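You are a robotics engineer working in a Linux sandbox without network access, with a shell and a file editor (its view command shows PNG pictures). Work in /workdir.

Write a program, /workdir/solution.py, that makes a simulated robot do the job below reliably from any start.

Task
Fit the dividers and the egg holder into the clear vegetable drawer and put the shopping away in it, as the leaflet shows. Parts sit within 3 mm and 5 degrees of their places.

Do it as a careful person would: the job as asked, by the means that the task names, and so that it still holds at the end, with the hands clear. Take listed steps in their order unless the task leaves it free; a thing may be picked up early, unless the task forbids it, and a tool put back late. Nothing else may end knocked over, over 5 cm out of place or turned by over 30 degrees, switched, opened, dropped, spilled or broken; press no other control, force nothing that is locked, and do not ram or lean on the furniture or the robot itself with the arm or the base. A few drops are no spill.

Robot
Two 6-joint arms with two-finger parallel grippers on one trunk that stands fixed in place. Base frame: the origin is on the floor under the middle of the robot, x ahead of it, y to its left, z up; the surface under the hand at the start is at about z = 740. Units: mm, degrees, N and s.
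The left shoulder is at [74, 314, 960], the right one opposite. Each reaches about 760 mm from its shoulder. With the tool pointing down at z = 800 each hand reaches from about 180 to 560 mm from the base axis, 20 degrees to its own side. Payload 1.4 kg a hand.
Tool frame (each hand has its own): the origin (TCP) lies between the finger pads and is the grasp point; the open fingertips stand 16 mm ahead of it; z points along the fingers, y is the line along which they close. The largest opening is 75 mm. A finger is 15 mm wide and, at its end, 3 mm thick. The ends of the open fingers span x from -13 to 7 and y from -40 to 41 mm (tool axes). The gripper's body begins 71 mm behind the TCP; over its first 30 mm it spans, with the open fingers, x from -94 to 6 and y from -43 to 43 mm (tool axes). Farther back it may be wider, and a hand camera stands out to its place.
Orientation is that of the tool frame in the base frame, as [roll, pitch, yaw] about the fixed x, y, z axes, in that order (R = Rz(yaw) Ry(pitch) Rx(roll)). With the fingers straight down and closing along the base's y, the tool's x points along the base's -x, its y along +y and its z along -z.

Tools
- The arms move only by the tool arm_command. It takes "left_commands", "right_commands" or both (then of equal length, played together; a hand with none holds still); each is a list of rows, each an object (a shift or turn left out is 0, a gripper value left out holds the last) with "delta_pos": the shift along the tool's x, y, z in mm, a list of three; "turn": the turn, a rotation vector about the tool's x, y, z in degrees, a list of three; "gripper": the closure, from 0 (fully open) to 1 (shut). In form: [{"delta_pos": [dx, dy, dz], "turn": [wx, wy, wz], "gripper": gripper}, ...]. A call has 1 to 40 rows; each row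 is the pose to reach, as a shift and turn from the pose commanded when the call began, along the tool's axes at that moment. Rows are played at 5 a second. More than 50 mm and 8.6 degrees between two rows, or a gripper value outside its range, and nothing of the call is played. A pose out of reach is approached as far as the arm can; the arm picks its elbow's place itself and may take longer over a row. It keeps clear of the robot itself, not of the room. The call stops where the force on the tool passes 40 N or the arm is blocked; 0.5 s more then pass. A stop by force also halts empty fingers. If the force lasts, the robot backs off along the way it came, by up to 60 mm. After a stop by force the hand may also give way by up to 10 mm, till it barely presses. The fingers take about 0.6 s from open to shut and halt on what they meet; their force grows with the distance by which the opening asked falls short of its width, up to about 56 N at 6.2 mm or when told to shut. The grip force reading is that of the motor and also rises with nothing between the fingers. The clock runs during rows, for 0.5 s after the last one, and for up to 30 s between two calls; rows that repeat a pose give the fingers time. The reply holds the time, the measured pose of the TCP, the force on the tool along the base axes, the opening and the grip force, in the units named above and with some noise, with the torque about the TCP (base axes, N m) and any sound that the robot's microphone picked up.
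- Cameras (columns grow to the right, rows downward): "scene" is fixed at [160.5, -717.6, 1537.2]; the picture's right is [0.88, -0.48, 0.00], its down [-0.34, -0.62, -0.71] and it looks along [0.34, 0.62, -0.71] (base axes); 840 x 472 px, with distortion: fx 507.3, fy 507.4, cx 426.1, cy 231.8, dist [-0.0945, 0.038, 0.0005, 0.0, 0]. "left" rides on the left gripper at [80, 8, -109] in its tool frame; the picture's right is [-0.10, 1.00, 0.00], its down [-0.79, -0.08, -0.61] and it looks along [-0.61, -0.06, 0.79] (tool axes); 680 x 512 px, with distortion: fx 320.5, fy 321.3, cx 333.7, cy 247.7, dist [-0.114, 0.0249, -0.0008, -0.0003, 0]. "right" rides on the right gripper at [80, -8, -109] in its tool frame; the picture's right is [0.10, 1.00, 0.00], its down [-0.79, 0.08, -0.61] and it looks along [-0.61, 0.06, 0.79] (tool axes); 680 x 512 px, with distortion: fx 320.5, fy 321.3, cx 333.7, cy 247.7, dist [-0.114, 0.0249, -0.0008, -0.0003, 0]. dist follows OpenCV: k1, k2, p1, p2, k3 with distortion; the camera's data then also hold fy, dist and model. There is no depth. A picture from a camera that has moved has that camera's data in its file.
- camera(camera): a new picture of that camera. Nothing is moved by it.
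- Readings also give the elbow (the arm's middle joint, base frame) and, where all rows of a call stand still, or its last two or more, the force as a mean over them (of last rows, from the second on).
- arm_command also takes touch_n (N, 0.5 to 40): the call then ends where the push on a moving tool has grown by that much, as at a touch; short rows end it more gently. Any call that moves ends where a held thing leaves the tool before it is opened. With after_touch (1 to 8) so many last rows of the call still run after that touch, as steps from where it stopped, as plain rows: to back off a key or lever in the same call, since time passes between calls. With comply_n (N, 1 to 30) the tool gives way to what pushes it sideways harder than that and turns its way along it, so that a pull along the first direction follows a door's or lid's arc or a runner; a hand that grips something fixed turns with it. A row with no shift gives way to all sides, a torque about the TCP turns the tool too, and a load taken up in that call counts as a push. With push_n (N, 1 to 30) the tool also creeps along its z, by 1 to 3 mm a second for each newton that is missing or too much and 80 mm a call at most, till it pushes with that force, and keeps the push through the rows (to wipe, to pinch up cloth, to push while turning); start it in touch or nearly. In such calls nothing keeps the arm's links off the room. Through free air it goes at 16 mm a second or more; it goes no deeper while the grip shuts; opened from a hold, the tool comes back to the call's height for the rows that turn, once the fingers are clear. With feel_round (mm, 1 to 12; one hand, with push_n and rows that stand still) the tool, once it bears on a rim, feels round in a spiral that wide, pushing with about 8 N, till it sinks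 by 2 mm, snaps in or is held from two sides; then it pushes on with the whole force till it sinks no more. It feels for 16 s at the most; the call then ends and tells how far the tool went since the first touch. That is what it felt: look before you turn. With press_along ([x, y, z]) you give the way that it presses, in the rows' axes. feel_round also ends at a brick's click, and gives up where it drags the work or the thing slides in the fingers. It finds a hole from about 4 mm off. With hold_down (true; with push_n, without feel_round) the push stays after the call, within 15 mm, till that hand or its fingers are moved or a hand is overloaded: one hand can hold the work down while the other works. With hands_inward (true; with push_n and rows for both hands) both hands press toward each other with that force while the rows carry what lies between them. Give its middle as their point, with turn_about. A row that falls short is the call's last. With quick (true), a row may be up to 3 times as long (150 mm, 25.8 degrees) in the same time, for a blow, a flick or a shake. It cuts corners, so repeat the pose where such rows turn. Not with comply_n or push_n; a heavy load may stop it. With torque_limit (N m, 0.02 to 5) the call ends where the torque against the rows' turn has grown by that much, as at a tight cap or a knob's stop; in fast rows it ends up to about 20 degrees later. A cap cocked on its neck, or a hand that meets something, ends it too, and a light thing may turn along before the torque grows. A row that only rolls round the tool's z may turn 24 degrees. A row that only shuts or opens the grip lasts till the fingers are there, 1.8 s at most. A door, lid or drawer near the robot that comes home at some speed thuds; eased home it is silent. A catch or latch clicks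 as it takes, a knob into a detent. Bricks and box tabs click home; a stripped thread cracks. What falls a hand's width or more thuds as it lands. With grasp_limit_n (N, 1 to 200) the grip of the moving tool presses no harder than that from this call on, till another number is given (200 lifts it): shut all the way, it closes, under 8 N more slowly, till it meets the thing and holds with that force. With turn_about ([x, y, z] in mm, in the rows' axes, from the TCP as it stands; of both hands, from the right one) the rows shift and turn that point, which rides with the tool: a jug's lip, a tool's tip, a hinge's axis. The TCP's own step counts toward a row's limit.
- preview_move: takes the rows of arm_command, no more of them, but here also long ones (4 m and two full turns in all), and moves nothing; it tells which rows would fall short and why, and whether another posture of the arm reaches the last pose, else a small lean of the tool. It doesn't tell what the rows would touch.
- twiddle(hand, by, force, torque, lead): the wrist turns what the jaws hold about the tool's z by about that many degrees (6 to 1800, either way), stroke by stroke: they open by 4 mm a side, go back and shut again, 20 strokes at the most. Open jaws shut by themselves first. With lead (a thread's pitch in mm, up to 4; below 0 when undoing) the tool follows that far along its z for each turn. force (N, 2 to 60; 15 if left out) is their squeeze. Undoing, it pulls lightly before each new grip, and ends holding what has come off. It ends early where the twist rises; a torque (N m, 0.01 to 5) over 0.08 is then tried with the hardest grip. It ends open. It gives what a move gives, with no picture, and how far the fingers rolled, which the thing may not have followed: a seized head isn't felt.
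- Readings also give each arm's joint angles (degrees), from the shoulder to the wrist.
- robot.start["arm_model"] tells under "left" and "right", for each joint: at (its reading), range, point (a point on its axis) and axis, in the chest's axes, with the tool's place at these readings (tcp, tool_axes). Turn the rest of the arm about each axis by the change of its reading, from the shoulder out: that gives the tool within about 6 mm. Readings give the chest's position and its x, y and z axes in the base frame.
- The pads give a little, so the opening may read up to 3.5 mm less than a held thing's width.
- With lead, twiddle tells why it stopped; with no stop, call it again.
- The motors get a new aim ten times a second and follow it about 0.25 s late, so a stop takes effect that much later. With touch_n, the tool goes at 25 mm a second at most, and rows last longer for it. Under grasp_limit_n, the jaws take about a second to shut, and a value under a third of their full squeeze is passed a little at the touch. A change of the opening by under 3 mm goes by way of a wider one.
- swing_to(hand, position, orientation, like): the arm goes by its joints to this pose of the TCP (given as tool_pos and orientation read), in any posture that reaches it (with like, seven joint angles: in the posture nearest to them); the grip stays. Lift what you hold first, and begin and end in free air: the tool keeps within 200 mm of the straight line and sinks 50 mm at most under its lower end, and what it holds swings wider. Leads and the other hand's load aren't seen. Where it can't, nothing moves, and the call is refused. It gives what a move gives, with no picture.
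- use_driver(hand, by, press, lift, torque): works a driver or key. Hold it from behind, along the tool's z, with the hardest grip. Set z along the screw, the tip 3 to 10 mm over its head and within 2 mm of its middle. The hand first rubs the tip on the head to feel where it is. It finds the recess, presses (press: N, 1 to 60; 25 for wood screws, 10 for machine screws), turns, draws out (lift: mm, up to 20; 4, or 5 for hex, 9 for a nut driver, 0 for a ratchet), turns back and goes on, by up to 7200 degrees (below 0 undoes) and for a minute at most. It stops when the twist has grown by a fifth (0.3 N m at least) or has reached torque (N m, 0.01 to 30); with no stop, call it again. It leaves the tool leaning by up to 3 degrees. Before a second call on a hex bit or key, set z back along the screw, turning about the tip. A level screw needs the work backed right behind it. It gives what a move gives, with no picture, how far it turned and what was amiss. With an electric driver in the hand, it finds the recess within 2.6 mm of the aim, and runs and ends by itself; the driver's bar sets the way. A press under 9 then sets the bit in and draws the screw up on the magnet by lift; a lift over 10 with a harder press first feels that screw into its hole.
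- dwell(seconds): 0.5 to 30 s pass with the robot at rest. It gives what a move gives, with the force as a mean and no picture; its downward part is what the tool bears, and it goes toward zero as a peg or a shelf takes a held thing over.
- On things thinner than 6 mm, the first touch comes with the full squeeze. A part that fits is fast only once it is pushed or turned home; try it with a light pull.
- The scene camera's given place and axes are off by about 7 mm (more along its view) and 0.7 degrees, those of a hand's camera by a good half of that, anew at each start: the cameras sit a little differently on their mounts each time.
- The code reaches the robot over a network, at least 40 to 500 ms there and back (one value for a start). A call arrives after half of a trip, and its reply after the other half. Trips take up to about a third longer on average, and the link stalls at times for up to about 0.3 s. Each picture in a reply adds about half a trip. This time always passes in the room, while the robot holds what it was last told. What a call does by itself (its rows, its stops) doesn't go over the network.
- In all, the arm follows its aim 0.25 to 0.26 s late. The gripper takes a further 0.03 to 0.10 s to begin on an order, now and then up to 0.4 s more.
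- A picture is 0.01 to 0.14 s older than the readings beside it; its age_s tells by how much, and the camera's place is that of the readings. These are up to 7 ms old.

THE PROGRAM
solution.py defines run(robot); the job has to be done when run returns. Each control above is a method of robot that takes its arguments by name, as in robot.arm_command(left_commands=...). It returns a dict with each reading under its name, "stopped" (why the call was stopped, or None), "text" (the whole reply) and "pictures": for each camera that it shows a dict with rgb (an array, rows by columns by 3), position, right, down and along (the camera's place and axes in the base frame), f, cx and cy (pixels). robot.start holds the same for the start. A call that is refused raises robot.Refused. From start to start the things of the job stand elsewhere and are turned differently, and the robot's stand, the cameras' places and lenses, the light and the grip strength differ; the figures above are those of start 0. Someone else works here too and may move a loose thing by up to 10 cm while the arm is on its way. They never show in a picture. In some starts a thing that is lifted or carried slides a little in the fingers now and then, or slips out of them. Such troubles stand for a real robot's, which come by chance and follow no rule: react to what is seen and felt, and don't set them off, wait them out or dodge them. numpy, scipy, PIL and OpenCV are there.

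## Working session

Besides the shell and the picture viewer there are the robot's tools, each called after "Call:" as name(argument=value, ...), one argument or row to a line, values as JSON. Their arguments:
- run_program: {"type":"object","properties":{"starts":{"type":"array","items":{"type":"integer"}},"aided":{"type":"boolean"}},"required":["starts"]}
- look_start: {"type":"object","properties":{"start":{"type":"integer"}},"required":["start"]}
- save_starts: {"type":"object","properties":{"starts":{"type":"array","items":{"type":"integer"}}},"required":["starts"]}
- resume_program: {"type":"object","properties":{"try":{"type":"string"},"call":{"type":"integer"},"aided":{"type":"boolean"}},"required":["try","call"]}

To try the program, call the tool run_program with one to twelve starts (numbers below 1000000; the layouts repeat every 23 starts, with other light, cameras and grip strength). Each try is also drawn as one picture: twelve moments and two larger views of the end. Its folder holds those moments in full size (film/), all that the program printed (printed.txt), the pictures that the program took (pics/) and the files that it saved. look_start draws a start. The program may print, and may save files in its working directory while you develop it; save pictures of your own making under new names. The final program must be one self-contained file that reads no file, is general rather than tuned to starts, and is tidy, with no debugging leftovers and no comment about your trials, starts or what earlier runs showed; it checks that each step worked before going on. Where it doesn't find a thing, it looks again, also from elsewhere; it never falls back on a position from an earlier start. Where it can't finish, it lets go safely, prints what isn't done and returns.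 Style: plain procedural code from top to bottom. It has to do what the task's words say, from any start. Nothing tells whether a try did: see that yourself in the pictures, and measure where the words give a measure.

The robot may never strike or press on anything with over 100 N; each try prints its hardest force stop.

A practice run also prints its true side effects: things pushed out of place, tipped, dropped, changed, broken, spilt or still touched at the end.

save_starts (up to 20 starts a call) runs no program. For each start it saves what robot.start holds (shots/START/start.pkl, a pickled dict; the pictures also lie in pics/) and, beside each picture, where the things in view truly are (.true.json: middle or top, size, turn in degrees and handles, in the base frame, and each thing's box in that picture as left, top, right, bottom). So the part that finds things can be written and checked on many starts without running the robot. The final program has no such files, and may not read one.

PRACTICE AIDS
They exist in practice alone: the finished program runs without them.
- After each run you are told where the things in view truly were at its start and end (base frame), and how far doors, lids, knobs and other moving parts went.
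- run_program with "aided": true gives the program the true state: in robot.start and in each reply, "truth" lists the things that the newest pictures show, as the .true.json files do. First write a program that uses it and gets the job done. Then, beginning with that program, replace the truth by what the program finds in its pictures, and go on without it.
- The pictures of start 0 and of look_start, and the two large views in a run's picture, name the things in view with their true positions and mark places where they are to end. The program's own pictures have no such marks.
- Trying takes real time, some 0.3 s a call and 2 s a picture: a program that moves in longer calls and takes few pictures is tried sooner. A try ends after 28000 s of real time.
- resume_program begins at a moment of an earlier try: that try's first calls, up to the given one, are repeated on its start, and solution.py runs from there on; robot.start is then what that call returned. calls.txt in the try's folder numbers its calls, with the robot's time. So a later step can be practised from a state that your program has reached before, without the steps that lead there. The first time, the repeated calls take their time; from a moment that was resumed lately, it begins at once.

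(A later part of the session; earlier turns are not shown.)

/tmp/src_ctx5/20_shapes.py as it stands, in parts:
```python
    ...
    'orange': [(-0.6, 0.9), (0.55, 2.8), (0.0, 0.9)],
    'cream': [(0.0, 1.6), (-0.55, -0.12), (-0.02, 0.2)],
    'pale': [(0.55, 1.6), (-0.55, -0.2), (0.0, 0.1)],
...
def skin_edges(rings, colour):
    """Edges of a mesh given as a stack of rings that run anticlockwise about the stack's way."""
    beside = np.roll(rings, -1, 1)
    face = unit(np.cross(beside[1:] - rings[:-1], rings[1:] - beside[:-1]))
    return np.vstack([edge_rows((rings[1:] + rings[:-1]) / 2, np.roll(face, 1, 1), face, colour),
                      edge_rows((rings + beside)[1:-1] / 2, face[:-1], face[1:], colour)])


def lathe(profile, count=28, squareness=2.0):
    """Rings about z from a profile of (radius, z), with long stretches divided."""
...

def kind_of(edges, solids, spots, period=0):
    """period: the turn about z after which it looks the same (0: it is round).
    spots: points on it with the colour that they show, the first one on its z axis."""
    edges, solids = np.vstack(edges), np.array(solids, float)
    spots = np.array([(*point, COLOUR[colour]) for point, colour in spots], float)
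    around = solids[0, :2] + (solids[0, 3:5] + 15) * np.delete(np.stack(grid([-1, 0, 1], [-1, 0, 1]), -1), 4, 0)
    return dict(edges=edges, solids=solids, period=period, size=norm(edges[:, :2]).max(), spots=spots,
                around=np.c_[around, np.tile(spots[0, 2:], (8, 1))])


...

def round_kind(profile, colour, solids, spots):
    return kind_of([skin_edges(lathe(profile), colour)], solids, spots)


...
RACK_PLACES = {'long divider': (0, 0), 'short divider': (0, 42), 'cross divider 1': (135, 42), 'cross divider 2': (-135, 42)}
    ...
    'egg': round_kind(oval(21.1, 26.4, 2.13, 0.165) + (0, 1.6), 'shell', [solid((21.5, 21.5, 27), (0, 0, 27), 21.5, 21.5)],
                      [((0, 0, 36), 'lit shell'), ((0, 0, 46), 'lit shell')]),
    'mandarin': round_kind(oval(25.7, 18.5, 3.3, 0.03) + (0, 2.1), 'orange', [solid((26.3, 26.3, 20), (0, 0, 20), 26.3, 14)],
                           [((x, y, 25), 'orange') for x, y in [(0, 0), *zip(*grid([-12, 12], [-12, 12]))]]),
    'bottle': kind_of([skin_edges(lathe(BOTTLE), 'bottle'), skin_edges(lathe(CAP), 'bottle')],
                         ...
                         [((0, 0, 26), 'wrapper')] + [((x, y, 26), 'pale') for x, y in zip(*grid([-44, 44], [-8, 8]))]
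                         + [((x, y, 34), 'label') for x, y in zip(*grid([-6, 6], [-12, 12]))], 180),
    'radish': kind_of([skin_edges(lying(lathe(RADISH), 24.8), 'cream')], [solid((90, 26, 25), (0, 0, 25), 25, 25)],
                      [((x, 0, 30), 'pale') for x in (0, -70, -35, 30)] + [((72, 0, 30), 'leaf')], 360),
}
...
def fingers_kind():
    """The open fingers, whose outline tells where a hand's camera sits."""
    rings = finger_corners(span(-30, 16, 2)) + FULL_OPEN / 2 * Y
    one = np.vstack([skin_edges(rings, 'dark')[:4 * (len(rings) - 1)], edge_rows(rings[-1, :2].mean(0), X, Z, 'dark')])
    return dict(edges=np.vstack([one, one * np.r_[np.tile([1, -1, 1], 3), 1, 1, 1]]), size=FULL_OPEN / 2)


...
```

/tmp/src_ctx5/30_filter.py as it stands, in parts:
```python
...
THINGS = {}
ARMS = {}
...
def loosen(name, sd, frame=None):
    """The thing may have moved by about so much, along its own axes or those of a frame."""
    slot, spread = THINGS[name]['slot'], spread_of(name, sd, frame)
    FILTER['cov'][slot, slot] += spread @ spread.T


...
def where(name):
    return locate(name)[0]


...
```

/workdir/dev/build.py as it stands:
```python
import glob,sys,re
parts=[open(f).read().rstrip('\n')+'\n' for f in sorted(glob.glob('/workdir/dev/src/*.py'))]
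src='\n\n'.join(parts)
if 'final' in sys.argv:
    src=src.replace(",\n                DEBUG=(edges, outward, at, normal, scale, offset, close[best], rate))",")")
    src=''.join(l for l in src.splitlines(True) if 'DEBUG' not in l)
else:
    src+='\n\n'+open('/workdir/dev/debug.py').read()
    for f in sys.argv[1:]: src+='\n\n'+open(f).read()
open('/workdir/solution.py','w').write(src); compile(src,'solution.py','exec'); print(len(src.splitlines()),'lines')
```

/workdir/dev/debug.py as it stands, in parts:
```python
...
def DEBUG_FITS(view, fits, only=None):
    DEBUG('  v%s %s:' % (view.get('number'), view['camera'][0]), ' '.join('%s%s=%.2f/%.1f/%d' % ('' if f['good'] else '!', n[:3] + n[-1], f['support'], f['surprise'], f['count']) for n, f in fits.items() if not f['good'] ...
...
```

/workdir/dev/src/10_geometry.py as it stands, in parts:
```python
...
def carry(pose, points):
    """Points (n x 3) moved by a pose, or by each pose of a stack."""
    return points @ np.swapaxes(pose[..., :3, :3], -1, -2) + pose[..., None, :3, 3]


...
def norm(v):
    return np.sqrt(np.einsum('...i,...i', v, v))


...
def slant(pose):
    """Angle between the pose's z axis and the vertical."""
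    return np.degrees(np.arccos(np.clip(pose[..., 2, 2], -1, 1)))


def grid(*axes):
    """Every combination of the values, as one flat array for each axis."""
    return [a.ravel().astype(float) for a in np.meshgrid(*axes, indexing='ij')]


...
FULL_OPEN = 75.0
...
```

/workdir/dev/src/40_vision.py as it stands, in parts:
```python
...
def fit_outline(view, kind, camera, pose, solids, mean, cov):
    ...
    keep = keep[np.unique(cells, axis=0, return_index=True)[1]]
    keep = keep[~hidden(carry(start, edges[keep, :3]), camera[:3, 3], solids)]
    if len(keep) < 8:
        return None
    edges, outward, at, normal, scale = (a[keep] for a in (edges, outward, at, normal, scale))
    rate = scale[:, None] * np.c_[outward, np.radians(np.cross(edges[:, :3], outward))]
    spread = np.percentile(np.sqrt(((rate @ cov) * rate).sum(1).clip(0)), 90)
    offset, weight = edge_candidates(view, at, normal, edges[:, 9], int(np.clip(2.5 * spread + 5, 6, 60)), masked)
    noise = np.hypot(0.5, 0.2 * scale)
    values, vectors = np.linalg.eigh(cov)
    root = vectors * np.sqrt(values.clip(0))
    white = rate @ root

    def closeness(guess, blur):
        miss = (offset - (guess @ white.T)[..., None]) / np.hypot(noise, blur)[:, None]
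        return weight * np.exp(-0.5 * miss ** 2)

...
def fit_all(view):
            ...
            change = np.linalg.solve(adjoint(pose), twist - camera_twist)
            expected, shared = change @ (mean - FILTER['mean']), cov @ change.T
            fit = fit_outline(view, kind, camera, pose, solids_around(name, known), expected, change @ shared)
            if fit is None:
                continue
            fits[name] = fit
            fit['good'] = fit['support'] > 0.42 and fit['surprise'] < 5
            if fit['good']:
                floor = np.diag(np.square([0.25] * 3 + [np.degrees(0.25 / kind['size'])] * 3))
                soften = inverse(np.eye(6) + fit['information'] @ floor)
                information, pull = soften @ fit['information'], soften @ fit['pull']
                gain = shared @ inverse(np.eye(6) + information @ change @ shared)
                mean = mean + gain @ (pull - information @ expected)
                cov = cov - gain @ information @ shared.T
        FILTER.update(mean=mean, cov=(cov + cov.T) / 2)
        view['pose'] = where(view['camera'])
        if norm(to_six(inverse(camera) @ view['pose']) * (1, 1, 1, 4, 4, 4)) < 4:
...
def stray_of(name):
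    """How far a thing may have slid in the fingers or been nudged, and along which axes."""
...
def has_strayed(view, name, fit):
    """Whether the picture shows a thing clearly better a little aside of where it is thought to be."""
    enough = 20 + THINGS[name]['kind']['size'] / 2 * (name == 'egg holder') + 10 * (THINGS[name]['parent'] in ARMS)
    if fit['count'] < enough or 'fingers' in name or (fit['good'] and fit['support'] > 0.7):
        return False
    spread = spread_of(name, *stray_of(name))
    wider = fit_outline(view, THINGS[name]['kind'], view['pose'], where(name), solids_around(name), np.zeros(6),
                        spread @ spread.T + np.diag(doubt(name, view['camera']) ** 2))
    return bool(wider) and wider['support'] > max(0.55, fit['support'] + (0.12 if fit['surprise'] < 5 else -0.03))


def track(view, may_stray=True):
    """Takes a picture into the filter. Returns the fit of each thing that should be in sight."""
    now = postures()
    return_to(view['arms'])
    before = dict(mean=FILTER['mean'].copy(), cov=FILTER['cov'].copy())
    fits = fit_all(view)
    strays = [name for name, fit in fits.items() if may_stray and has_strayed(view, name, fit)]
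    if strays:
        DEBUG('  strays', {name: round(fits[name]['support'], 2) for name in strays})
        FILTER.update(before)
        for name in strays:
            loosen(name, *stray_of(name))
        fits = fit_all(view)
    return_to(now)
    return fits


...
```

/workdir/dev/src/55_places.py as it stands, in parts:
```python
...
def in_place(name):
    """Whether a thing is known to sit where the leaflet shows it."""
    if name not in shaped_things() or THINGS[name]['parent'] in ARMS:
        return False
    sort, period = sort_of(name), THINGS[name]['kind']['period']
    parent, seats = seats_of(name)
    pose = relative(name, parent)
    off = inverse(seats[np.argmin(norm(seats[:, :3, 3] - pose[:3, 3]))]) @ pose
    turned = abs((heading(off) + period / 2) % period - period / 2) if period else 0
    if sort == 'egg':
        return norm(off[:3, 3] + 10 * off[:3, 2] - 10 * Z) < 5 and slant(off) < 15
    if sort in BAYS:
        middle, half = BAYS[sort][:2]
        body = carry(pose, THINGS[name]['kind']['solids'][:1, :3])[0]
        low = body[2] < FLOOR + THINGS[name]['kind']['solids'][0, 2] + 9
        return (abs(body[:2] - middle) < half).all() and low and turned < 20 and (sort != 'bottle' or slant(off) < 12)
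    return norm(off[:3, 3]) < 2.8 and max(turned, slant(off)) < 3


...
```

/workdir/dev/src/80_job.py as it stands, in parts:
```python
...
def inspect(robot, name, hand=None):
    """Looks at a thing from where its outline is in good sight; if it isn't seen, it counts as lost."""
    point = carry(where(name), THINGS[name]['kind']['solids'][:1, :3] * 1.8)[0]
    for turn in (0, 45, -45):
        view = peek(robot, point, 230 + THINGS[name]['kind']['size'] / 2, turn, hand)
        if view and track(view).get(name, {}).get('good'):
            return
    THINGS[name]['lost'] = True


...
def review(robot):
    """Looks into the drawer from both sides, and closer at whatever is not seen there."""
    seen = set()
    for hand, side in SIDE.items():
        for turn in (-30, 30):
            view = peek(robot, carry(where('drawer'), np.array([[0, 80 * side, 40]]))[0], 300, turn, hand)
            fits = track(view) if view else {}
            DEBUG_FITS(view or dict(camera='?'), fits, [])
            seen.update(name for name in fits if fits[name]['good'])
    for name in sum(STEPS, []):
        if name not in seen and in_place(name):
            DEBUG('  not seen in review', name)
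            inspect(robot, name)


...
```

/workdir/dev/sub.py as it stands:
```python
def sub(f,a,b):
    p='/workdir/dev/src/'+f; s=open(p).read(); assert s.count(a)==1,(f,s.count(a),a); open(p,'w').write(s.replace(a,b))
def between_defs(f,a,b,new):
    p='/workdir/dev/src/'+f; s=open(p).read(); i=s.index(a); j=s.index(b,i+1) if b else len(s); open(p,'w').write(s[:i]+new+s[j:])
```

View /workdir/view/a.png

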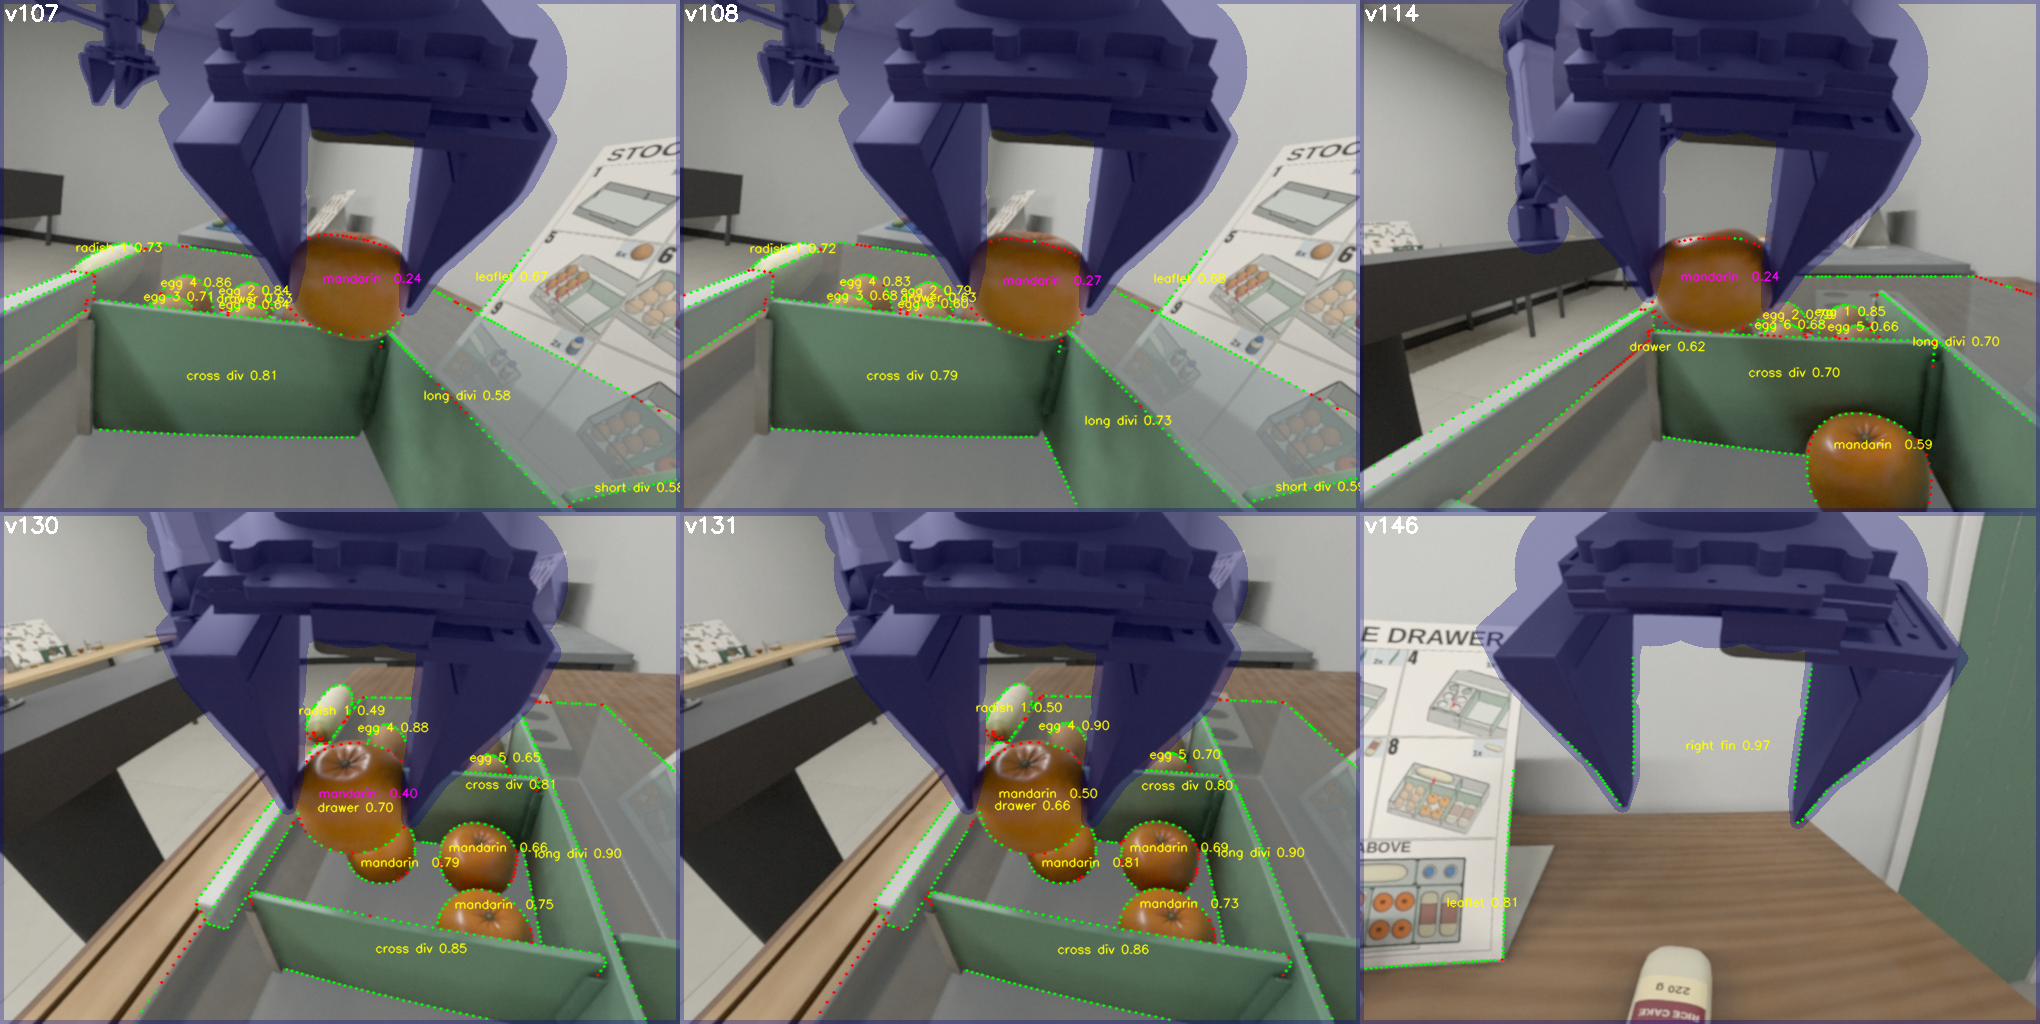

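```bash
cd /workdir; python3 - <<'E'
exec(open('/workdir/dev/sub.py').read())
sub('20_shapes.py','''def kind_of(edges, solids, spots, period=0):
    """period: the turn about z after which it looks the same (0: it is round).
    spots: points on it with the colour that they show, the first one on its z axis."""''','''def kind_of(edges, solids, spots, period=0, rough=0.2):
    """spots: points on it with the colour that they show, the first one on its z axis.
    period: the turn about z after which it looks the same (0: it is round).
    rough: how far its true outline may lie from the edges."""''')
sub('20_shapes.py','''    return dict(edges=edges, solids=solids, period=period, size''','''    return dict(edges=edges, solids=solids, period=period, rough=rough, size''')
sub('20_shapes.py','''def round_kind(profile, colour, solids, spots):
    return kind_of([skin_edges(lathe(profile), colour)], solids, spots)''','''def round_kind(profile, colour, solids, spots, rough):
    return kind_of([skin_edges(lathe(profile), colour)], solids, spots, 0, rough)''')
sub('20_shapes.py','''((0, 0, 46), 'lit shell')]),''','''((0, 0, 46), 'lit shell')], 0.3),''')
sub('20_shapes.py','''*zip(*grid([-12, 12], [-12, 12]))]]),''','''*zip(*grid([-12, 12], [-12, 12]))]], 0.9),''')
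sub('20_shapes.py','''zip(*grid([-6, 6], [-12, 12]))], 180),''','''zip(*grid([-6, 6], [-12, 12]))], 180, 0.6),''')
sub('20_shapes.py','''[((72, 0, 30), 'leaf')], 360),''','''[((72, 0, 30), 'leaf')], 360, 0.8),''')
sub('20_shapes.py','''size=FULL_OPEN / 2)''','''size=FULL_OPEN / 2, rough=0.2)''')
sub('40_vision.py','''    noise = np.hypot(0.5, 0.2 * scale)''','''    noise = np.hypot(0.5, kind['rough'] * scale)''')
sub('40_vision.py','''                floor = np.diag(np.square([0.25] * 3 + [np.degrees(0.25 / kind['size'])] * 3))''','''                floor = np.diag(np.repeat([1, np.degrees(1 / kind['size'])], 3) ** 2) * (0.15 + kind['rough'] / 2) ** 2''')
sub('40_vision.py','''    if fit['count'] < enough or 'fingers' in name or (fit['good'] and fit['support'] > 0.7):''','''    if fit['count'] < enough or 'fingers' in name or (fit['good'] and fit['support'] > (0.5 if resting else 0.7)):''')
sub('40_vision.py','''    enough = 20 + THINGS[name]['kind']['size'] / 2 * (name == 'egg holder') + 10 * (THINGS[name]['parent'] in ARMS)
''','''    held = THINGS[name]['parent'] in ARMS
    enough, resting = 20 + 10 * held + 40 * (name == 'egg holder'), name in RACK_PLACES and not held
''')
sub('55_places.py','''    return norm(off[:3, 3]) < 2.8 and max(turned, slant(off)) < 3''','''    top = carry(off, THINGS[name]['kind']['solids'][0, 3] * np.array([X, -X]))[:, 2].max()
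    return norm(off[:2, 3]) < 2.8 and top < 3 and max(turned, slant(off)) < 4''')
sub('80_job.py','''        loosen(name, *stray_of(name))
        inspect(robot, name, hand)
''','''        THINGS[name].update({'lost': True, 'taken from': where(name)})
''')
sub('80_job.py','''        if view and track(view).get(name, {}).get('good'):
            return
''','''        fits = track(view) if view else {}
        DEBUG_FITS(view or dict(camera='?'), fits, [name])
        if name in fits and fits[name]['good']:
            return
''')
sub('80_job.py','''    seen = set()
''','''    seen = set()
    loosen('egg holder', [1.5, 1.5, 0, 0, 0, 1])
''')
E
python3 dev/replay.py 019_start51 107,108,114,130,131 3 | cut -c1-300;  python3 dev/build.py
```

```text
  v107 r: leat=0.67/0.4/18 drar=0.63/1.7/138 lonr=0.58/0.2/34 rad1=0.72/0.7/19 cro2=0.81/2.2/77 shor=0.58/0.9/18 !man1=0.29/0.8/31 egg2=0.84/0.2/16 egg3=0.71/0.3/14 egg4=0.87/0.6/18 egg6=0.64/0.3/12
  v108 r: leat=0.68/0.3/18 drar=0.63/2.2/133 lonr=0.73/2.5/45 rad1=0.70/0.9/18 cro2=0.79/1.7/79 shor=0.59/0.8/18 !man1=0.38/2.3/31 egg2=0.79/0.6/19 egg3=0.67/0.7/12 egg4=0.83/0.5/18 egg6=0.60/0.3/10
  v114 r: drar=0.62/2.0/169 lonr=0.70/2.8/38 cro2=0.70/2.4/74 man1=0.63/0.9/33 !man3=0.33/1.4/31 egg1=0.84/0.4/17 egg2=0.77/0.2/11 egg5=0.70/0.8/13 egg6=0.67/0.2/11
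  v130 r: drar=0.70/1.6/153 lonr=0.90/0.9/73 rad1=0.49/1.0/36 cro1=0.85/1.2/89 cro2=0.81/0.5/23 man1=0.69/0.3/33 man2=0.77/0.2/21 man3=0.81/0.6/21 man4=0.47/1.1/30 egg4=0.84/0.7/13 egg5=0.65/0.3/10
  v131 r: drar=0.66/1.6/154 lonr=0.90/0.7/74 rad1=0.50/0.5/30 cro1=0.86/0.5/89 cro2=0.80/0.2/23 man1=0.72/0.2/34 man2=0.78/0.1/20 man3=0.83/0.4/20 man4=0.54/1.0/30 egg4=0.89/0.6/14 egg5=0.70/0.1/10
2187 lines
```

```bash
cd /workdir; python3 - <<'E'
exec(open('/workdir/dev/sub.py').read())
sub('20_shapes.py','''    'cream':''','''    'peel': [(-1.0, 0.9), (0.2, 2.8), (-0.2, 0.9)],
    'cream':''')
sub('20_shapes.py','''+ (0, 2.1), 'orange',''','''+ (0, 2.1), 'peel',''')
E
python3 dev/replay.py 019_start51 107,108,114,130,131 3 | cut -c1-300 | grep -o 'v1[0-9]* \|.\?man[^ ]*' | tr '\n' ' ';  python3 dev/build.py
```

```text
v107   man1=0.59/0.9/31 v108   man1=0.61/0.5/31 'mandarin v114   man1=0.69/1.0/33  man3=0.57/1.6/31 v130   man1=0.93/0.3/33  man2=0.83/0.1/21  man3=0.88/0.6/21  man4=0.67/1.0/30 v131   man1=0.94/0.3/34  man2=0.85/0.1/20  man3=0.90/0.4/20  man4=0.72/1.0/30 2188 lines
```

Call:
run_program(
  starts=[46,47,48,52,56,59,66,67,68],
  aided=true,
)

```text
start 46: the program ran to its end; ended at 1134 s after 612 calls; force stops 0; side effects: none; picture: runs/020_start46/film.png
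truly, at the start (base frame, mm): vegetable drawer middle [522.0, 69.0, 782.0], turned -90.0 degrees; long divider middle [355.0, 47.0, 780.0], turned -89.0 degrees; cross divider middle [311.0, 181.0, 780.0], turned -89.0 degrees; cross divider middle [314.0, -89.0, 780.0], turned -89.0 degrees; short divider middle [313.0, 46.0, 780.0], turned -89.0 degrees; egg holder middle [443.0, 421.0, 765.0], turned 0.0 degrees; brown egg middle [546.0, 316.0, 779.0], turned -90.0 degrees; brown egg middle [545.0, 382.0, 779.0], turned -90.0 degrees; brown egg middle [589.0, 547.0, 768.0], turned 158.0 degrees; brown egg middle [708.0, 357.0, 768.0], turned 96.0 degrees; brown egg middle [717.0, 465.0, 768.0], turned -116.0 degrees; brown egg middle [511.0, 534.0, 768.0], turned -73.0 degrees; mandarin middle [682.0, -177.0, 760.0], turned -107.0 degrees; mandarin middle [713.0, -300.0, 760.0], turned -121.0 degrees; mandarin middle [571.0, -192.0, 760.0], turned 54.0 degrees; mandarin middle [617.0, -324.0, 760.0], turned 144.0 degrees
truly, at the end (base frame, mm): vegetable drawer middle [522.0, 69.0, 782.0], turned -90.0 degrees; long divider middle [570.0, 69.0, 779.0], turned -90.0 degrees; cross divider middle [490.0, 7.0, 779.0], turned 0.0 degrees; cross divider middle [488.0, 131.0, 779.0], turned 0.0 degrees; short divider middle [608.0, 16.0, 779.0], turned 0.0 degrees; egg holder middle [491.0, 194.0, 769.0], turned -90.0 degrees; brown egg middle [444.0, 222.0, 782.0], turned -44.0 degrees; brown egg middle [444.0, 168.0, 781.0], turned 165.0 degrees; brown egg middle [491.0, 220.0, 782.0], turned -151.0 degrees; brown egg middle [491.0, 168.0, 781.0], turned 45.0 degrees; brown egg middle [538.0, 221.0, 783.0], turned -116.0 degrees; brown egg middle [538.0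, 168.0, 781.0], turned -135.0 degrees; mandarin middle [454.0, 98.0, 764.0], turned -38.0 degrees; mandarin middle [528.0, 97.0, 764.0], turned -60.0 degrees; mandarin middle [456.0, 41.0, 764.0], turned 74.0 degrees; mandarin middle [528.0, 40.0, 764.0], turned 174.0 degrees
setback with the egg: the left arm stopped: stopped in row 8 (left hand): the held thing left the tool; the commanded pose is now the measured one
everything is in its place
cpu 105 s, 305 MB, calls 454, views 155

start 47: the program ran to its end; ended at 1463 s after 695 calls; force stops 0; side effects: none; picture: runs/020_start47/film.png
truly, at the start (base frame, mm): vegetable drawer middle [473.0, -38.0, 782.0], turned -90.0 degrees; long divider middle [289.0, -39.0, 780.0], turned -93.0 degrees; cross divider middle [253.0, 98.0, 780.0], turned -93.0 degrees; cross divider middle [240.0, -172.0, 780.0], turned -93.0 degrees; short divider middle [247.0, -37.0, 780.0], turned -93.0 degrees; egg holder middle [357.0, 304.0, 765.0], turned 174.0 degrees; brown egg middle [466.0, 222.0, 779.0], turned -92.0 degrees; brown egg middle [656.0, 318.0, 768.0], turned 91.0 degrees; brown egg middle [488.0, 442.0, 768.0], turned -142.0 degrees; brown egg middle [645.0, -31.0, 768.0], turned -1.0 degrees; brown egg middle [660.0, 250.0, 768.0], turned 121.0 degrees; brown egg middle [572.0, 436.0, 768.0], turned -32.0 degrees; mandarin middle [635.0, -541.0, 760.0], turned -63.0 degrees; mandarin middle [504.0, -565.0, 760.0], turned -158.0 degrees; mandarin middle [632.0, -298.0, 760.0], turned 65.0 degrees; mandarin middle [382.0, -472.0, 760.0], turned -167.0 degrees
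truly, at the end (base frame, mm): vegetable drawer middle [473.0, -38.0, 782.0], turned -90.0 degrees; long divider middle [521.0, -40.0, 779.0], turned -90.0 degrees; cross divider middle [439.0, -101.0, 779.0], turned 180.0 degrees; cross divider middle [439.0, 23.0, 779.0], turned -1.0 degrees; short divider middle [560.0, -91.0, 779.0], turned -179.0 degrees; egg holder middle [442.0, 87.0, 769.0], turned 90.0 degrees; brown egg middle [395.0, 114.0, 781.0], turned -45.0 degrees; brown egg middle [441.0, 114.0, 782.0], turned 133.0 degrees; brown egg middle [395.0, 60.0, 781.0], turned 135.0 degrees; brown egg middle [645.0, -31.0, 768.0], turned -1.0 degrees; brown egg middle [442.0, 60.0, 781.0], turned 45.0 degrees; brown egg middle [487.0, 60.0, 782.0], turned -81.0 degrees; mandarin middle [409.0, -15.0, 764.0], turned 58.0 degrees; mandarin middle [473.0, -67.0, 764.0], turned -118.0 degrees; mandarin middle [479.0, -16.0, 764.0], turned 120.0 degrees; mandarin middle [404.0, -67.0, 764.0], turned -8.0 degrees
setback with the egg: the egg 2 is not where it was
setback with the egg: the egg 2 is not where it was
setback with the egg: the egg 2 is not where it was
setback with the egg: the egg 2 is not where it was
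setback with the egg: the egg 2 is not where it was
setback with the egg: the egg 2 is not where it was
setback with the egg: the egg 2 is not where it was
setback with the egg: the egg 2 is not where it was
setback with the egg: the left arm stopped: stopped in row 9 (left hand): the held thing left the tool; the commanded pose is now the measured one
not done: egg 2
cpu 118 s, 274 MB, calls 507, views 185

start 48: the program ran to its end; ended at 1183 s after 710 calls; force stops 0; side effects: none; picture: runs/020_start48/film.png
truly, at the start (base frame, mm): vegetable drawer middle [522.0, -77.0, 782.0], turned -92.0 degrees; long divider middle [355.0, -100.0, 780.0], turned -90.0 degrees; cross divider middle [313.0, 35.0, 780.0], turned -90.0 degrees; cross divider middle [313.0, -235.0, 780.0], turned -90.0 degrees; short divider middle [313.0, -100.0, 780.0], turned -90.0 degrees; egg holder middle [425.0, 209.0, 765.0], turned -1.0 degrees; brown egg middle [552.0, 174.0, 779.0], turned -90.0 degrees; brown egg middle [400.0, 363.0, 768.0], turned 54.0 degrees; brown egg middle [585.0, 399.0, 768.0], turned -164.0 degrees; brown egg middle [695.0, 201.0, 768.0], turned 64.0 degrees; brown egg middle [694.0, 109.0, 768.0], turned 80.0 degrees; brown egg middle [508.0, 380.0, 768.0], turned 82.0 degrees; mandarin middle [738.0, -346.0, 760.0], turned -151.0 degrees; mandarin middle [733.0, -466.0, 760.0], turned 142.0 degrees; mandarin middle [500.0, -388.0, 760.0], turned 89.0 degrees; mandarin middle [575.0, -404.0, 760.0], turned -94.0 degrees
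truly, at the end (base frame, mm): vegetable drawer middle [523.0, -78.0, 782.0], turned -92.0 degrees; long divider middle [571.0, -81.0, 779.0], turned -92.0 degrees; cross divider middle [488.0, -140.0, 779.0], turned 178.0 degrees; cross divider middle [492.0, -15.0, 779.0], turned 178.0 degrees; short divider middle [609.0, -133.0, 779.0], turned 179.0 degrees; egg holder middle [495.0, 54.0, 769.0], turned 90.0 degrees; brown egg middle [447.0, 27.0, 776.0], turned -16.0 degrees; brown egg middle [400.0, 363.0, 768.0], turned 54.0 degrees; brown egg middle [497.0, 85.0, 781.0], turned 111.0 degrees; brown egg middle [495.0, 27.0, 781.0], turned -15.0 degrees; brown egg middle [561.0, 303.0, 778.0], turned 102.0 degrees; brown egg middle [508.0, 380.0, 768.0], turned 82.0 degrees; mandarin middle [738.0, -346.0, 760.0], turned -151.0 degrees; mandarin middle [733.0, -466.0, 760.0], turned 142.0 degrees; mandarin middle [500.0, -388.0, 760.0], turned 89.0 degrees; mandarin middle [575.0, -404.0, 760.0], turned -94.0 degrees
back with the cross divider: there is no room to put the egg 1 down
again: there is no room to put the egg 1 down
again: there is no room to put the egg 1 down
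setback with the cross divider: there is no room to put the egg 1 down
again: there is no room to put the egg 1 down
again: there is no room to put the egg 1 down
setback with the cross divider: there is no room to put the egg 1 down
again: there is no room to put the egg 1 down
again: there is no room to put the egg 1 down
setback with the cross divider: there is no room to put the egg 1 down
again: there is no room to put the egg 1 down
again: there is no room to put the egg 1 down
setback with the cross divider: there is no room to put the egg 1 down
again: there is no room to put the egg 1 down
again: there is no room to put the egg 1 down
setback with the egg holder: there is no room to put the egg 1 down
again: there is no room to put the egg 1 down
again: there is no room to put the egg 1 down
setback with the egg holder: there is no room to put the egg 1 down
again: there is no room to put the egg 1 down
again: there is no room to put the egg 1 down
setback with the egg holder: there is no room to put the egg 1 down
again: there is no room to put the egg 1 down
again: there is no room to put the egg 1 down
setback with the egg holder: there is no room to put the egg 1 down
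again: there is no room to put the egg 1 down
again: there is no room to put the egg 1 down
setback with the egg holder: there is no room to put the egg 1 down
again: there is no room to put the egg 1 down
again: there is no room to put the egg 1 down
setback with the egg holder: there is no room to put the egg 1 down
again: there is no room to put the egg 1 down
again: there is no room to put the egg 1 down
setback with the egg holder: there is no room to put the egg 1 down
again: there is no room to put the egg 1 down
again: there is no room to put the egg 1 down
setback with the egg holder: there is no room to put the egg 1 down
again: there is no room to put the egg 1 down
again: there is no room to put the egg 1 down
setback with the egg holder: there is no room to put the egg 1 down
again: there is no room to put the egg 1 down
again: there is no room to put the egg 1 down
given up: there is no room to put the egg 1 down
not done: egg holder, egg 1, egg 2, egg 3, egg 4, egg 6, mandarin 1, mandarin 2, mandarin 3, mandarin 4, rice cake 1, rice cake 2, radish 1, bottle 1, bottle 2
cpu 90 s, 300 MB, calls 588, views 119

start 52: the program ran to its end; ended at 1451 s after 789 calls; force stops 0; side effects: none; picture: runs/020_start52/film.png
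truly, at the start (base frame, mm): vegetable drawer middle [533.0, -149.0, 782.0], turned -97.0 degrees; long divider middle [343.0, -134.0, 780.0], turned -87.0 degrees; cross divider middle [294.0, -1.0, 780.0], turned -87.0 degrees; cross divider middle [308.0, -271.0, 780.0], turned -87.0 degrees; short divider middle [301.0, -136.0, 780.0], turned -87.0 degrees; egg holder middle [447.0, 271.0, 765.0], turned 179.0 degrees; brown egg middle [693.0, 111.0, 768.0], turned -49.0 degrees; brown egg middle [552.0, 190.0, 779.0], turned -90.0 degrees; brown egg middle [552.0, 256.0, 779.0], turned -90.0 degrees; brown egg middle [714.0, 254.0, 768.0], turned 41.0 degrees; brown egg middle [474.0, 122.0, 768.0], turned 109.0 degrees; brown egg middle [584.0, 337.0, 768.0], turned -93.0 degrees; mandarin middle [556.0, -413.0, 760.0], turned 156.0 degrees; mandarin middle [764.0, -542.0, 760.0], turned -168.0 degrees; mandarin middle [505.0, -610.0, 760.0], turned -74.0 degrees; mandarin middle [642.0, -653.0, 760.0], turned -161.0 degrees
truly, at the end (base frame, mm): vegetable drawer middle [533.0, -149.0, 782.0], turned -98.0 degrees; long divider middle [582.0, -154.0, 779.0], turned -98.0 degrees; cross divider middle [494.0, -205.0, 779.0], turned 173.0 degrees; cross divider middle [510.0, -82.0, 779.0], turned 173.0 degrees; short divider middle [612.0, -211.0, 779.0], turned 170.0 degrees; egg holder middle [519.0, -23.0, 769.0], turned -99.0 degrees; brown egg middle [515.0, -51.0, 782.0], turned -129.0 degrees; brown egg middle [468.0, -43.0, 781.0], turned -54.0 degrees; brown egg middle [477.0, 11.0, 781.0], turned -54.0 degrees; brown egg middle [561.0, -57.0, 782.0], turned 36.0 degrees; brown egg middle [568.0, -3.0, 782.0], turned 104.0 degrees; brown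 egg middle [523.0, 5.0, 782.0], turned -169.0 degrees; mandarin middle [542.0, -121.0, 764.0], turned 177.0 degrees; mandarin middle [502.0, -418.0, 760.0], turned -1.0 degrees; mandarin middle [535.0, -181.0, 764.0], turned 172.0 degrees; mandarin middle [472.0, -124.0, 764.0], turned -19.0 degrees
setback with the mandarin: the right arm stopped: stopped in row 11 (right hand): the held thing left the tool; the commanded pose is now the measured one
setback with the egg: the fingers met something on their way to the egg 3
setback with the egg holder: no way to take it was found
setback with the egg holder: no way to take it was found
setback with the egg holder: no way to take it was found
setback with the egg holder: no way to take it was found
setback with the egg holder: no way to take it was found
setback with the egg holder: no way to take it was found
setback with the egg holder: no way to take it was found
setback with the egg holder: no way to take it was found
setback with the egg holder: no way to take it was found
not done: egg holder, mandarin 2
cpu 169 s, 309 MB, calls 594, views 192

start 56: the program ran to its end; ended at 1634 s after 896 calls; force stops 0; side effects: none; picture: runs/020_start56/film.png
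truly, at the start (base frame, mm): vegetable drawer middle [470.0, -119.0, 782.0], turned -88.0 degrees; long divider middle [281.0, -100.0, 780.0], turned -90.0 degrees; cross divider middle [240.0, 35.0, 780.0], turned -90.0 degrees; cross divider middle [238.0, -235.0, 780.0], turned -90.0 degrees; short divider middle [239.0, -100.0, 780.0], turned -90.0 degrees; egg holder middle [382.0, 258.0, 765.0], turned -177.0 degrees; brown egg middle [502.0, 174.0, 779.0], turned -90.0 degrees; brown egg middle [502.0, 240.0, 779.0], turned -90.0 degrees; brown egg middle [432.0, 137.0, 768.0], turned -76.0 degrees; brown egg middle [667.0, 308.0, 768.0], turned 120.0 degrees; brown egg middle [434.0, 385.0, 768.0], turned -99.0 degrees; brown egg middle [646.0, 205.0, 768.0], turned 175.0 degrees; mandarin middle [685.0, -480.0, 760.0], turned -35.0 degrees; mandarin middle [592.0, -417.0, 760.0], turned -81.0 degrees; mandarin middle [456.0, -373.0, 760.0], turned 83.0 degrees; mandarin middle [286.0, -589.0, 760.0], turned 137.0 degrees
truly, at the end (base frame, mm): vegetable drawer middle [470.0, -119.0, 782.0], turned -88.0 degrees; long divider middle [518.0, -120.0, 779.0], turned -88.0 degrees; cross divider middle [439.0, -183.0, 779.0], turned -179.0 degrees; cross divider middle [436.0, -58.0, 779.0], turned -179.0 degrees; short divider middle [559.0, -170.0, 779.0], turned -177.0 degrees; egg holder middle [435.0, 5.0, 769.0], turned -88.0 degrees; brown egg middle [481.0, 33.0, 782.0], turned -39.0 degrees; brown egg middle [389.0, -24.0, 781.0], turned -163.0 degrees; brown egg middle [480.0, -18.0, 782.0], turned -42.0 degrees; brown egg middle [436.0, -22.0, 781.0], turned 48.0 degrees; brown egg middle [387.0, 30.0, 781.0], turned -43.0 degrees; brown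 egg middle [434.0, 32.0, 782.0], turned 100.0 degrees; mandarin middle [475.0, -90.0, 764.0], turned 47.0 degrees; mandarin middle [471.0, -149.0, 764.0], turned -60.0 degrees; mandarin middle [403.0, -99.0, 764.0], turned 144.0 degrees; mandarin middle [399.0, -150.0, 764.0], turned -92.0 degrees
again: there is no room to put the egg 6 down
again: there is no room to put the egg 6 down
setback with the egg: there is no room to put the egg 6 down
again: there is no room to put the egg 6 down
again: there is no room to put the egg 6 down
setback with the egg: there is no room to put the egg 6 down
setback with the egg: the egg 3 is not where it was
setback with the egg: the egg 3 is not where it was
setback with the egg: the egg 3 is not where it was
setback with the egg: the egg 3 is not where it was
setback with the egg: the egg 3 is not where it was
setback with the mandarin: the mandarin 3 has to be taken in another way
setback with the radish: the right arm stopped: stopped in row 15 (right hand): the held thing left the tool; the commanded pose is now the measured one
setback with the egg: the fingers met something on their way to the egg 3
not done: egg 3
cpu 169 s, 321 MB, calls 654, views 239

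start 59: the program ran to its end; ended at 1091 s after 601 calls; force stops 0; side effects: none; picture: runs/020_start59/film.png
truly, at the start (base frame, mm): vegetable drawer middle [472.0, -81.0, 782.0], turned -86.0 degrees; long divider middle [297.0, -88.0, 780.0], turned -89.0 degrees; cross divider middle [253.0, 46.0, 780.0], turned -89.0 degrees; cross divider middle [257.0, -224.0, 780.0], turned -89.0 degrees; short divider middle [255.0, -89.0, 780.0], turned -89.0 degrees; egg holder middle [392.0, 222.0, 765.0], turned -4.0 degrees; brown egg middle [502.0, 174.0, 779.0], turned -90.0 degrees; brown egg middle [584.0, 389.0, 768.0], turned -101.0 degrees; brown egg middle [421.0, 387.0, 768.0], turned 131.0 degrees; brown egg middle [568.0, 174.0, 779.0], turned -90.0 degrees; brown egg middle [633.0, 169.0, 768.0], turned -89.0 degrees; brown egg middle [646.0, 322.0, 768.0], turned 149.0 degrees; mandarin middle [654.0, -406.0, 760.0], turned -163.0 degrees; mandarin middle [531.0, -473.0, 760.0], turned -54.0 degrees; mandarin middle [748.0, -546.0, 760.0], turned -138.0 degrees; mandarin middle [511.0, -599.0, 760.0], turned 121.0 degrees
truly, at the end (base frame, mm): vegetable drawer middle [472.0, -81.0, 782.0], turned -86.0 degrees; long divider middle [521.0, -79.0, 779.0], turned -86.0 degrees; cross divider middle [443.0, -146.0, 779.0], turned -177.0 degrees; cross divider middle [435.0, -22.0, 779.0], turned -177.0 degrees; short divider middle [564.0, -127.0, 779.0], turned -175.0 degrees; egg holder middle [432.0, 41.0, 769.0], turned 94.0 degrees; brown egg middle [382.0, 65.0, 782.0], turned -42.0 degrees; brown egg middle [480.0, 18.0, 782.0], turned -131.0 degrees; brown egg middle [476.0, 72.0, 781.0], turned 139.0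 degrees; brown egg middle [386.0, 11.0, 783.0], turned -176.0 degrees; brown egg middle [433.0, 15.0, 783.0], turned -147.0 degrees; brown egg middle [430.0, 69.0, 783.0], turned 65.0 degrees; mandarin middle [474.0, -52.0, 764.0], turned -89.0 degrees; mandarin middle [477.0, -109.0, 764.0], turned -18.0 degrees; mandarin middle [406.0, -114.0, 764.0], turned 30.0 degrees; mandarin middle [403.0, -58.0, 764.0], turned -114.0 degrees
again: the long divider does not go down
setback with the egg: the egg 6 is not where it was
setback with the mandarin: the right arm stopped: stopped in row 5 (right hand): the held thing left the tool; the commanded pose is now the measured one
everything is in its place
cpu 116 s, 285 MB, calls 442, views 156

start 66: the program ran to its end; ended at 1838 s after 864 calls; force stops 0; side effects: none; picture: runs/020_start66/film.png
truly, at the start (base frame, mm): vegetable drawer middle [540.0, -145.0, 782.0], turned -87.0 degrees; long divider middle [359.0, -179.0, 780.0], turned -88.0 degrees; cross divider middle [312.0, -46.0, 780.0], turned -88.0 degrees; cross divider middle [322.0, -315.0, 780.0], turned -88.0 degrees; short divider middle [317.0, -180.0, 780.0], turned -88.0 degrees; egg holder middle [418.0, 163.0, 765.0], turned 0.0 degrees; brown egg middle [693.0, 169.0, 768.0], turned 73.0 degrees; brown egg middle [668.0, 342.0, 768.0], turned 158.0 degrees; brown egg middle [467.0, 340.0, 768.0], turned -176.0 degrees; brown egg middle [608.0, 101.0, 779.0], turned -89.0 degrees; brown egg middle [699.0, 242.0, 768.0], turned -65.0 degrees; brown egg middle [555.0, 349.0, 768.0], turned -161.0 degrees; mandarin middle [549.0, -641.0, 760.0], turned -15.0 degrees; mandarin middle [666.0, -607.0, 760.0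], turned 110.0 degrees; mandarin middle [534.0, -424.0, 760.0], turned 101.0 degrees; mandarin middle [779.0, -456.0, 760.0], turned -103.0 degrees
truly, at the end (base frame, mm): vegetable drawer middle [540.0, -145.0, 782.0], turned -87.0 degrees; long divider middle [587.0, -144.0, 779.0], turned -87.0 degrees; cross divider middle [510.0, -209.0, 779.0], turned -178.0 degrees; cross divider middle [504.0, -84.0, 779.0], turned 3.0 degrees; short divider middle [628.0, -193.0, 779.0], turned -177.0 degrees; egg holder middle [501.0, -21.0, 769.0], turned 93.0 degrees; brown egg middle [503.0, -49.0, 782.0], turned -11.0 degrees; brown egg middle [457.0, -51.0, 782.0], turned 51.0 degrees; brown egg middle [453.0, 4.0, 781.0], turned -132.0 degrees; brown egg middle [547.0, 8.0, 782.0], turned -17.0 degrees; brown egg middle [550.0, -46.0, 782.0], turned -80.0 degrees; brown egg middle [500.0, 6.0, 781.0], turned 108.0 degrees; mandarin middle [473.0, -118.0, 764.0], turned 139.0 degrees; mandarin middle [542.0, -127.0, 764.0], turned -157.0 degrees; mandarin middle [476.0, -176.0, 764.0], turned -55.0 degrees; mandarin middle [414.0, -484.0, 760.0], turned 124.0 degrees
setback with the mandarin: the right arm stopped: stopped in row 5 (right hand): the held thing left the tool; the commanded pose is now the measured one
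setback with the mandarin: no way to take it was found
setback with the mandarin: no way to take it was found
setback with the mandarin: no way to take it was found
setback with the mandarin: no way to take it was found
setback with the mandarin: no way to take it was found
setback with the mandarin: no way to take it was found
setback with the mandarin: no way to take it was found
setback with the mandarin: no way to take it was found
setback with the mandarin: no way to take it was found
setback with the mandarin: no way to take it was found
setback with the mandarin: no way to take it was found
setback with the mandarin: no way to take it was found
setback with the mandarin: no way to take it was found
setback with the mandarin: no way to take it was found
setback with the mandarin: no way to take it was found
setback with the mandarin: no way to take it was found
setback with the mandarin: no way to take it was found
setback with the mandarin: no way to take it was found
setback with the mandarin: no way to take it was found
setback with the mandarin: no way to take it was found
setback with the bottle: the right arm stopped: stopped in row 8 (right hand): the held thing left the tool; the commanded pose is now the measured one
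not done: mandarin 3, bottle 1
cpu 186 s, 297 MB, calls 639, views 221

start 67: the program ran to its end; ended at 974 s after 557 calls; force stops 0; side effects: none; picture: runs/020_start67/film.png
truly, at the start (base frame, mm): vegetable drawer middle [537.0, 56.0, 782.0], turned -87.0 degrees; long divider middle [361.0, 53.0, 780.0], turned -93.0 degrees; cross divider middle [326.0, 190.0, 780.0], turned -93.0 degrees; cross divider middle [312.0, -79.0, 780.0], turned -93.0 degrees; short divider middle [319.0, 55.0, 780.0], turned -93.0 degrees; egg holder middle [436.0, 529.0, 765.0], turned -169.0 degrees; brown egg middle [549.0, 309.0, 779.0], turned -91.0 degrees; brown egg middle [689.0, 313.0, 768.0], turned -170.0 degrees; brown egg middle [445.0, 348.0, 768.0], turned -64.0 degrees; brown egg middle [610.0, 532.0, 768.0], turned 104.0 degrees; brown egg middle [694.0, 461.0, 768.0], turned 174.0 degrees; brown egg middle [617.0, 440.0, 779.0], turned -91.0 degrees; mandarin middle [662.0, -197.0, 760.0], turned 5.0 degrees; mandarin middle [581.0, -243.0, 760.0], turned -77.0 degrees; mandarin middle [731.0, -317.0, 760.0], turned -170.0 degrees; mandarin middle [276.0, -223.0, 760.0], turned 171.0 degrees
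truly, at the end (base frame, mm): vegetable drawer middle [537.0, 57.0, 782.0], turned -87.0 degrees; long divider middle [585.0, 60.0, 779.0], turned -87.0 degrees; cross divider middle [507.0, -6.0, 779.0], turned 3.0 degrees; cross divider middle [501.0, 118.0, 779.0], turned 3.0 degrees; short divider middle [626.0, 10.0, 779.0], turned -177.0 degrees; egg holder middle [501.0, 177.0, 769.0], turned 91.0 degrees; brown egg middle [454.0, 204.0, 781.0], turned -44.0 degrees; brown egg middle [501.0, 204.0, 781.0], turned -73.0 degrees; brown egg middle [547.0, 205.0, 782.0], turned -73.0 degrees; brown egg middle [548.0, 152.0, 782.0], turned 48.0 degrees; brown egg middle [502.0, 150.0, 781.0], turned 76.0 degrees; brown egg middle [454.0, 150.0, 783.0], turned 150.0 degrees; mandarin middle [467.0, 85.0, 764.0], turned 97.0 degrees; mandarin middle [546.0, 29.0, 764.0], turned -54.0 degrees; mandarin middle [530.0, 77.0, 764.0], turned -107.0 degrees; mandarin middle [471.0, 23.0, 764.0], turned 124.0 degrees
setback with the egg holder: no way to take it was found
setback with the egg holder: no way to take it was found
setback with the egg holder: no way to take it was found
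setback with the egg holder: no way to take it was found
setback with the egg holder: no way to take it was found
setback with the egg holder: no way to take it was found
setback with the egg holder: no way to take it was found
setback with the egg holder: no way to take it was found
setback with the egg holder: no way to take it was found
not done: egg holder
cpu 117 s, 304 MB, calls 412, views 143

start 68: the program ran to its end; ended at 1325 s after 751 calls; force stops 0; side effects: none; picture: runs/020_start68/film.png
truly, at the start (base frame, mm): vegetable drawer middle [552.0, 8.0, 782.0], turned -83.0 degrees; long divider middle [347.0, -7.0, 780.0], turned -90.0 degrees; cross divider middle [305.0, 128.0, 780.0], turned -90.0 degrees; cross divider middle [305.0, -142.0, 780.0], turned -90.0 degrees; short divider middle [305.0, -7.0, 780.0], turned -90.0 degrees; egg holder middle [413.0, 314.0, 765.0], turned -3.0 degrees; brown egg middle [536.0, 275.0, 779.0], turned -91.0 degrees; brown egg middle [600.0, 493.0, 768.0], turned 36.0 degrees; brown egg middle [426.0, 455.0, 768.0], turned 137.0 degrees; brown egg middle [712.0, 266.0, 768.0], turned 53.0 degrees; brown egg middle [603.0, 340.0, 779.0], turned -91.0 degrees; brown egg middle [531.0, 488.0, 768.0], turned -179.0 degrees; mandarin middle [472.0, -393.0, 760.0], turned -15.0 degrees; mandarin middle [793.0, -273.0, 760.0], turned 46.0 degrees; mandarin middle [583.0, -268.0, 760.0], turned -46.0 degrees; mandarin middle [704.0, -274.0, 760.0], turned -85.0 degrees
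truly, at the end (base frame, mm): vegetable drawer middle [550.0, 8.0, 782.0], turned -83.0 degrees; long divider middle [598.0, 12.0, 779.0], turned -83.0 degrees; cross divider middle [510.0, 65.0, 779.0], turned 6.0 degrees; cross divider middle [524.0, -60.0, 779.0], turned -174.0 degrees; short divider middle [641.0, -34.0, 779.0], turned -172.0 degrees; egg holder middle [504.0, 130.0, 769.0], turned -83.0 degrees; brown egg middle [460.0, 97.0, 783.0], turned -173.0 degrees; brown egg middle [507.0, 103.0, 782.0], turned -61.0 degrees; brown egg middle [454.0, 150.0, 782.0], turned 166.0 degrees; brown egg middle [547.0, 162.0, 781.0], turned 82.0 degrees; brown egg middle [501.0, 157.0, 782.0], turned 174.0 degrees; brown egg middle [553.0, 108.0, 781.0], turned 141.0 degrees; mandarin middle [478.0, 26.0, 764.0], turned 153.0 degrees; mandarin middle [460.0, -419.0, 760.0], turned 44.0 degrees; mandarin middle [485.0, -36.0, 764.0], turned 61.0 degrees; mandarin middle [547.0, 26.0, 764.0], turned -39.0 degrees
again: out of reach for the right arm
again: the rice cake 2 does not go down
not done: mandarin 4
cpu 126 s, 285 MB, calls 553, views 196
```

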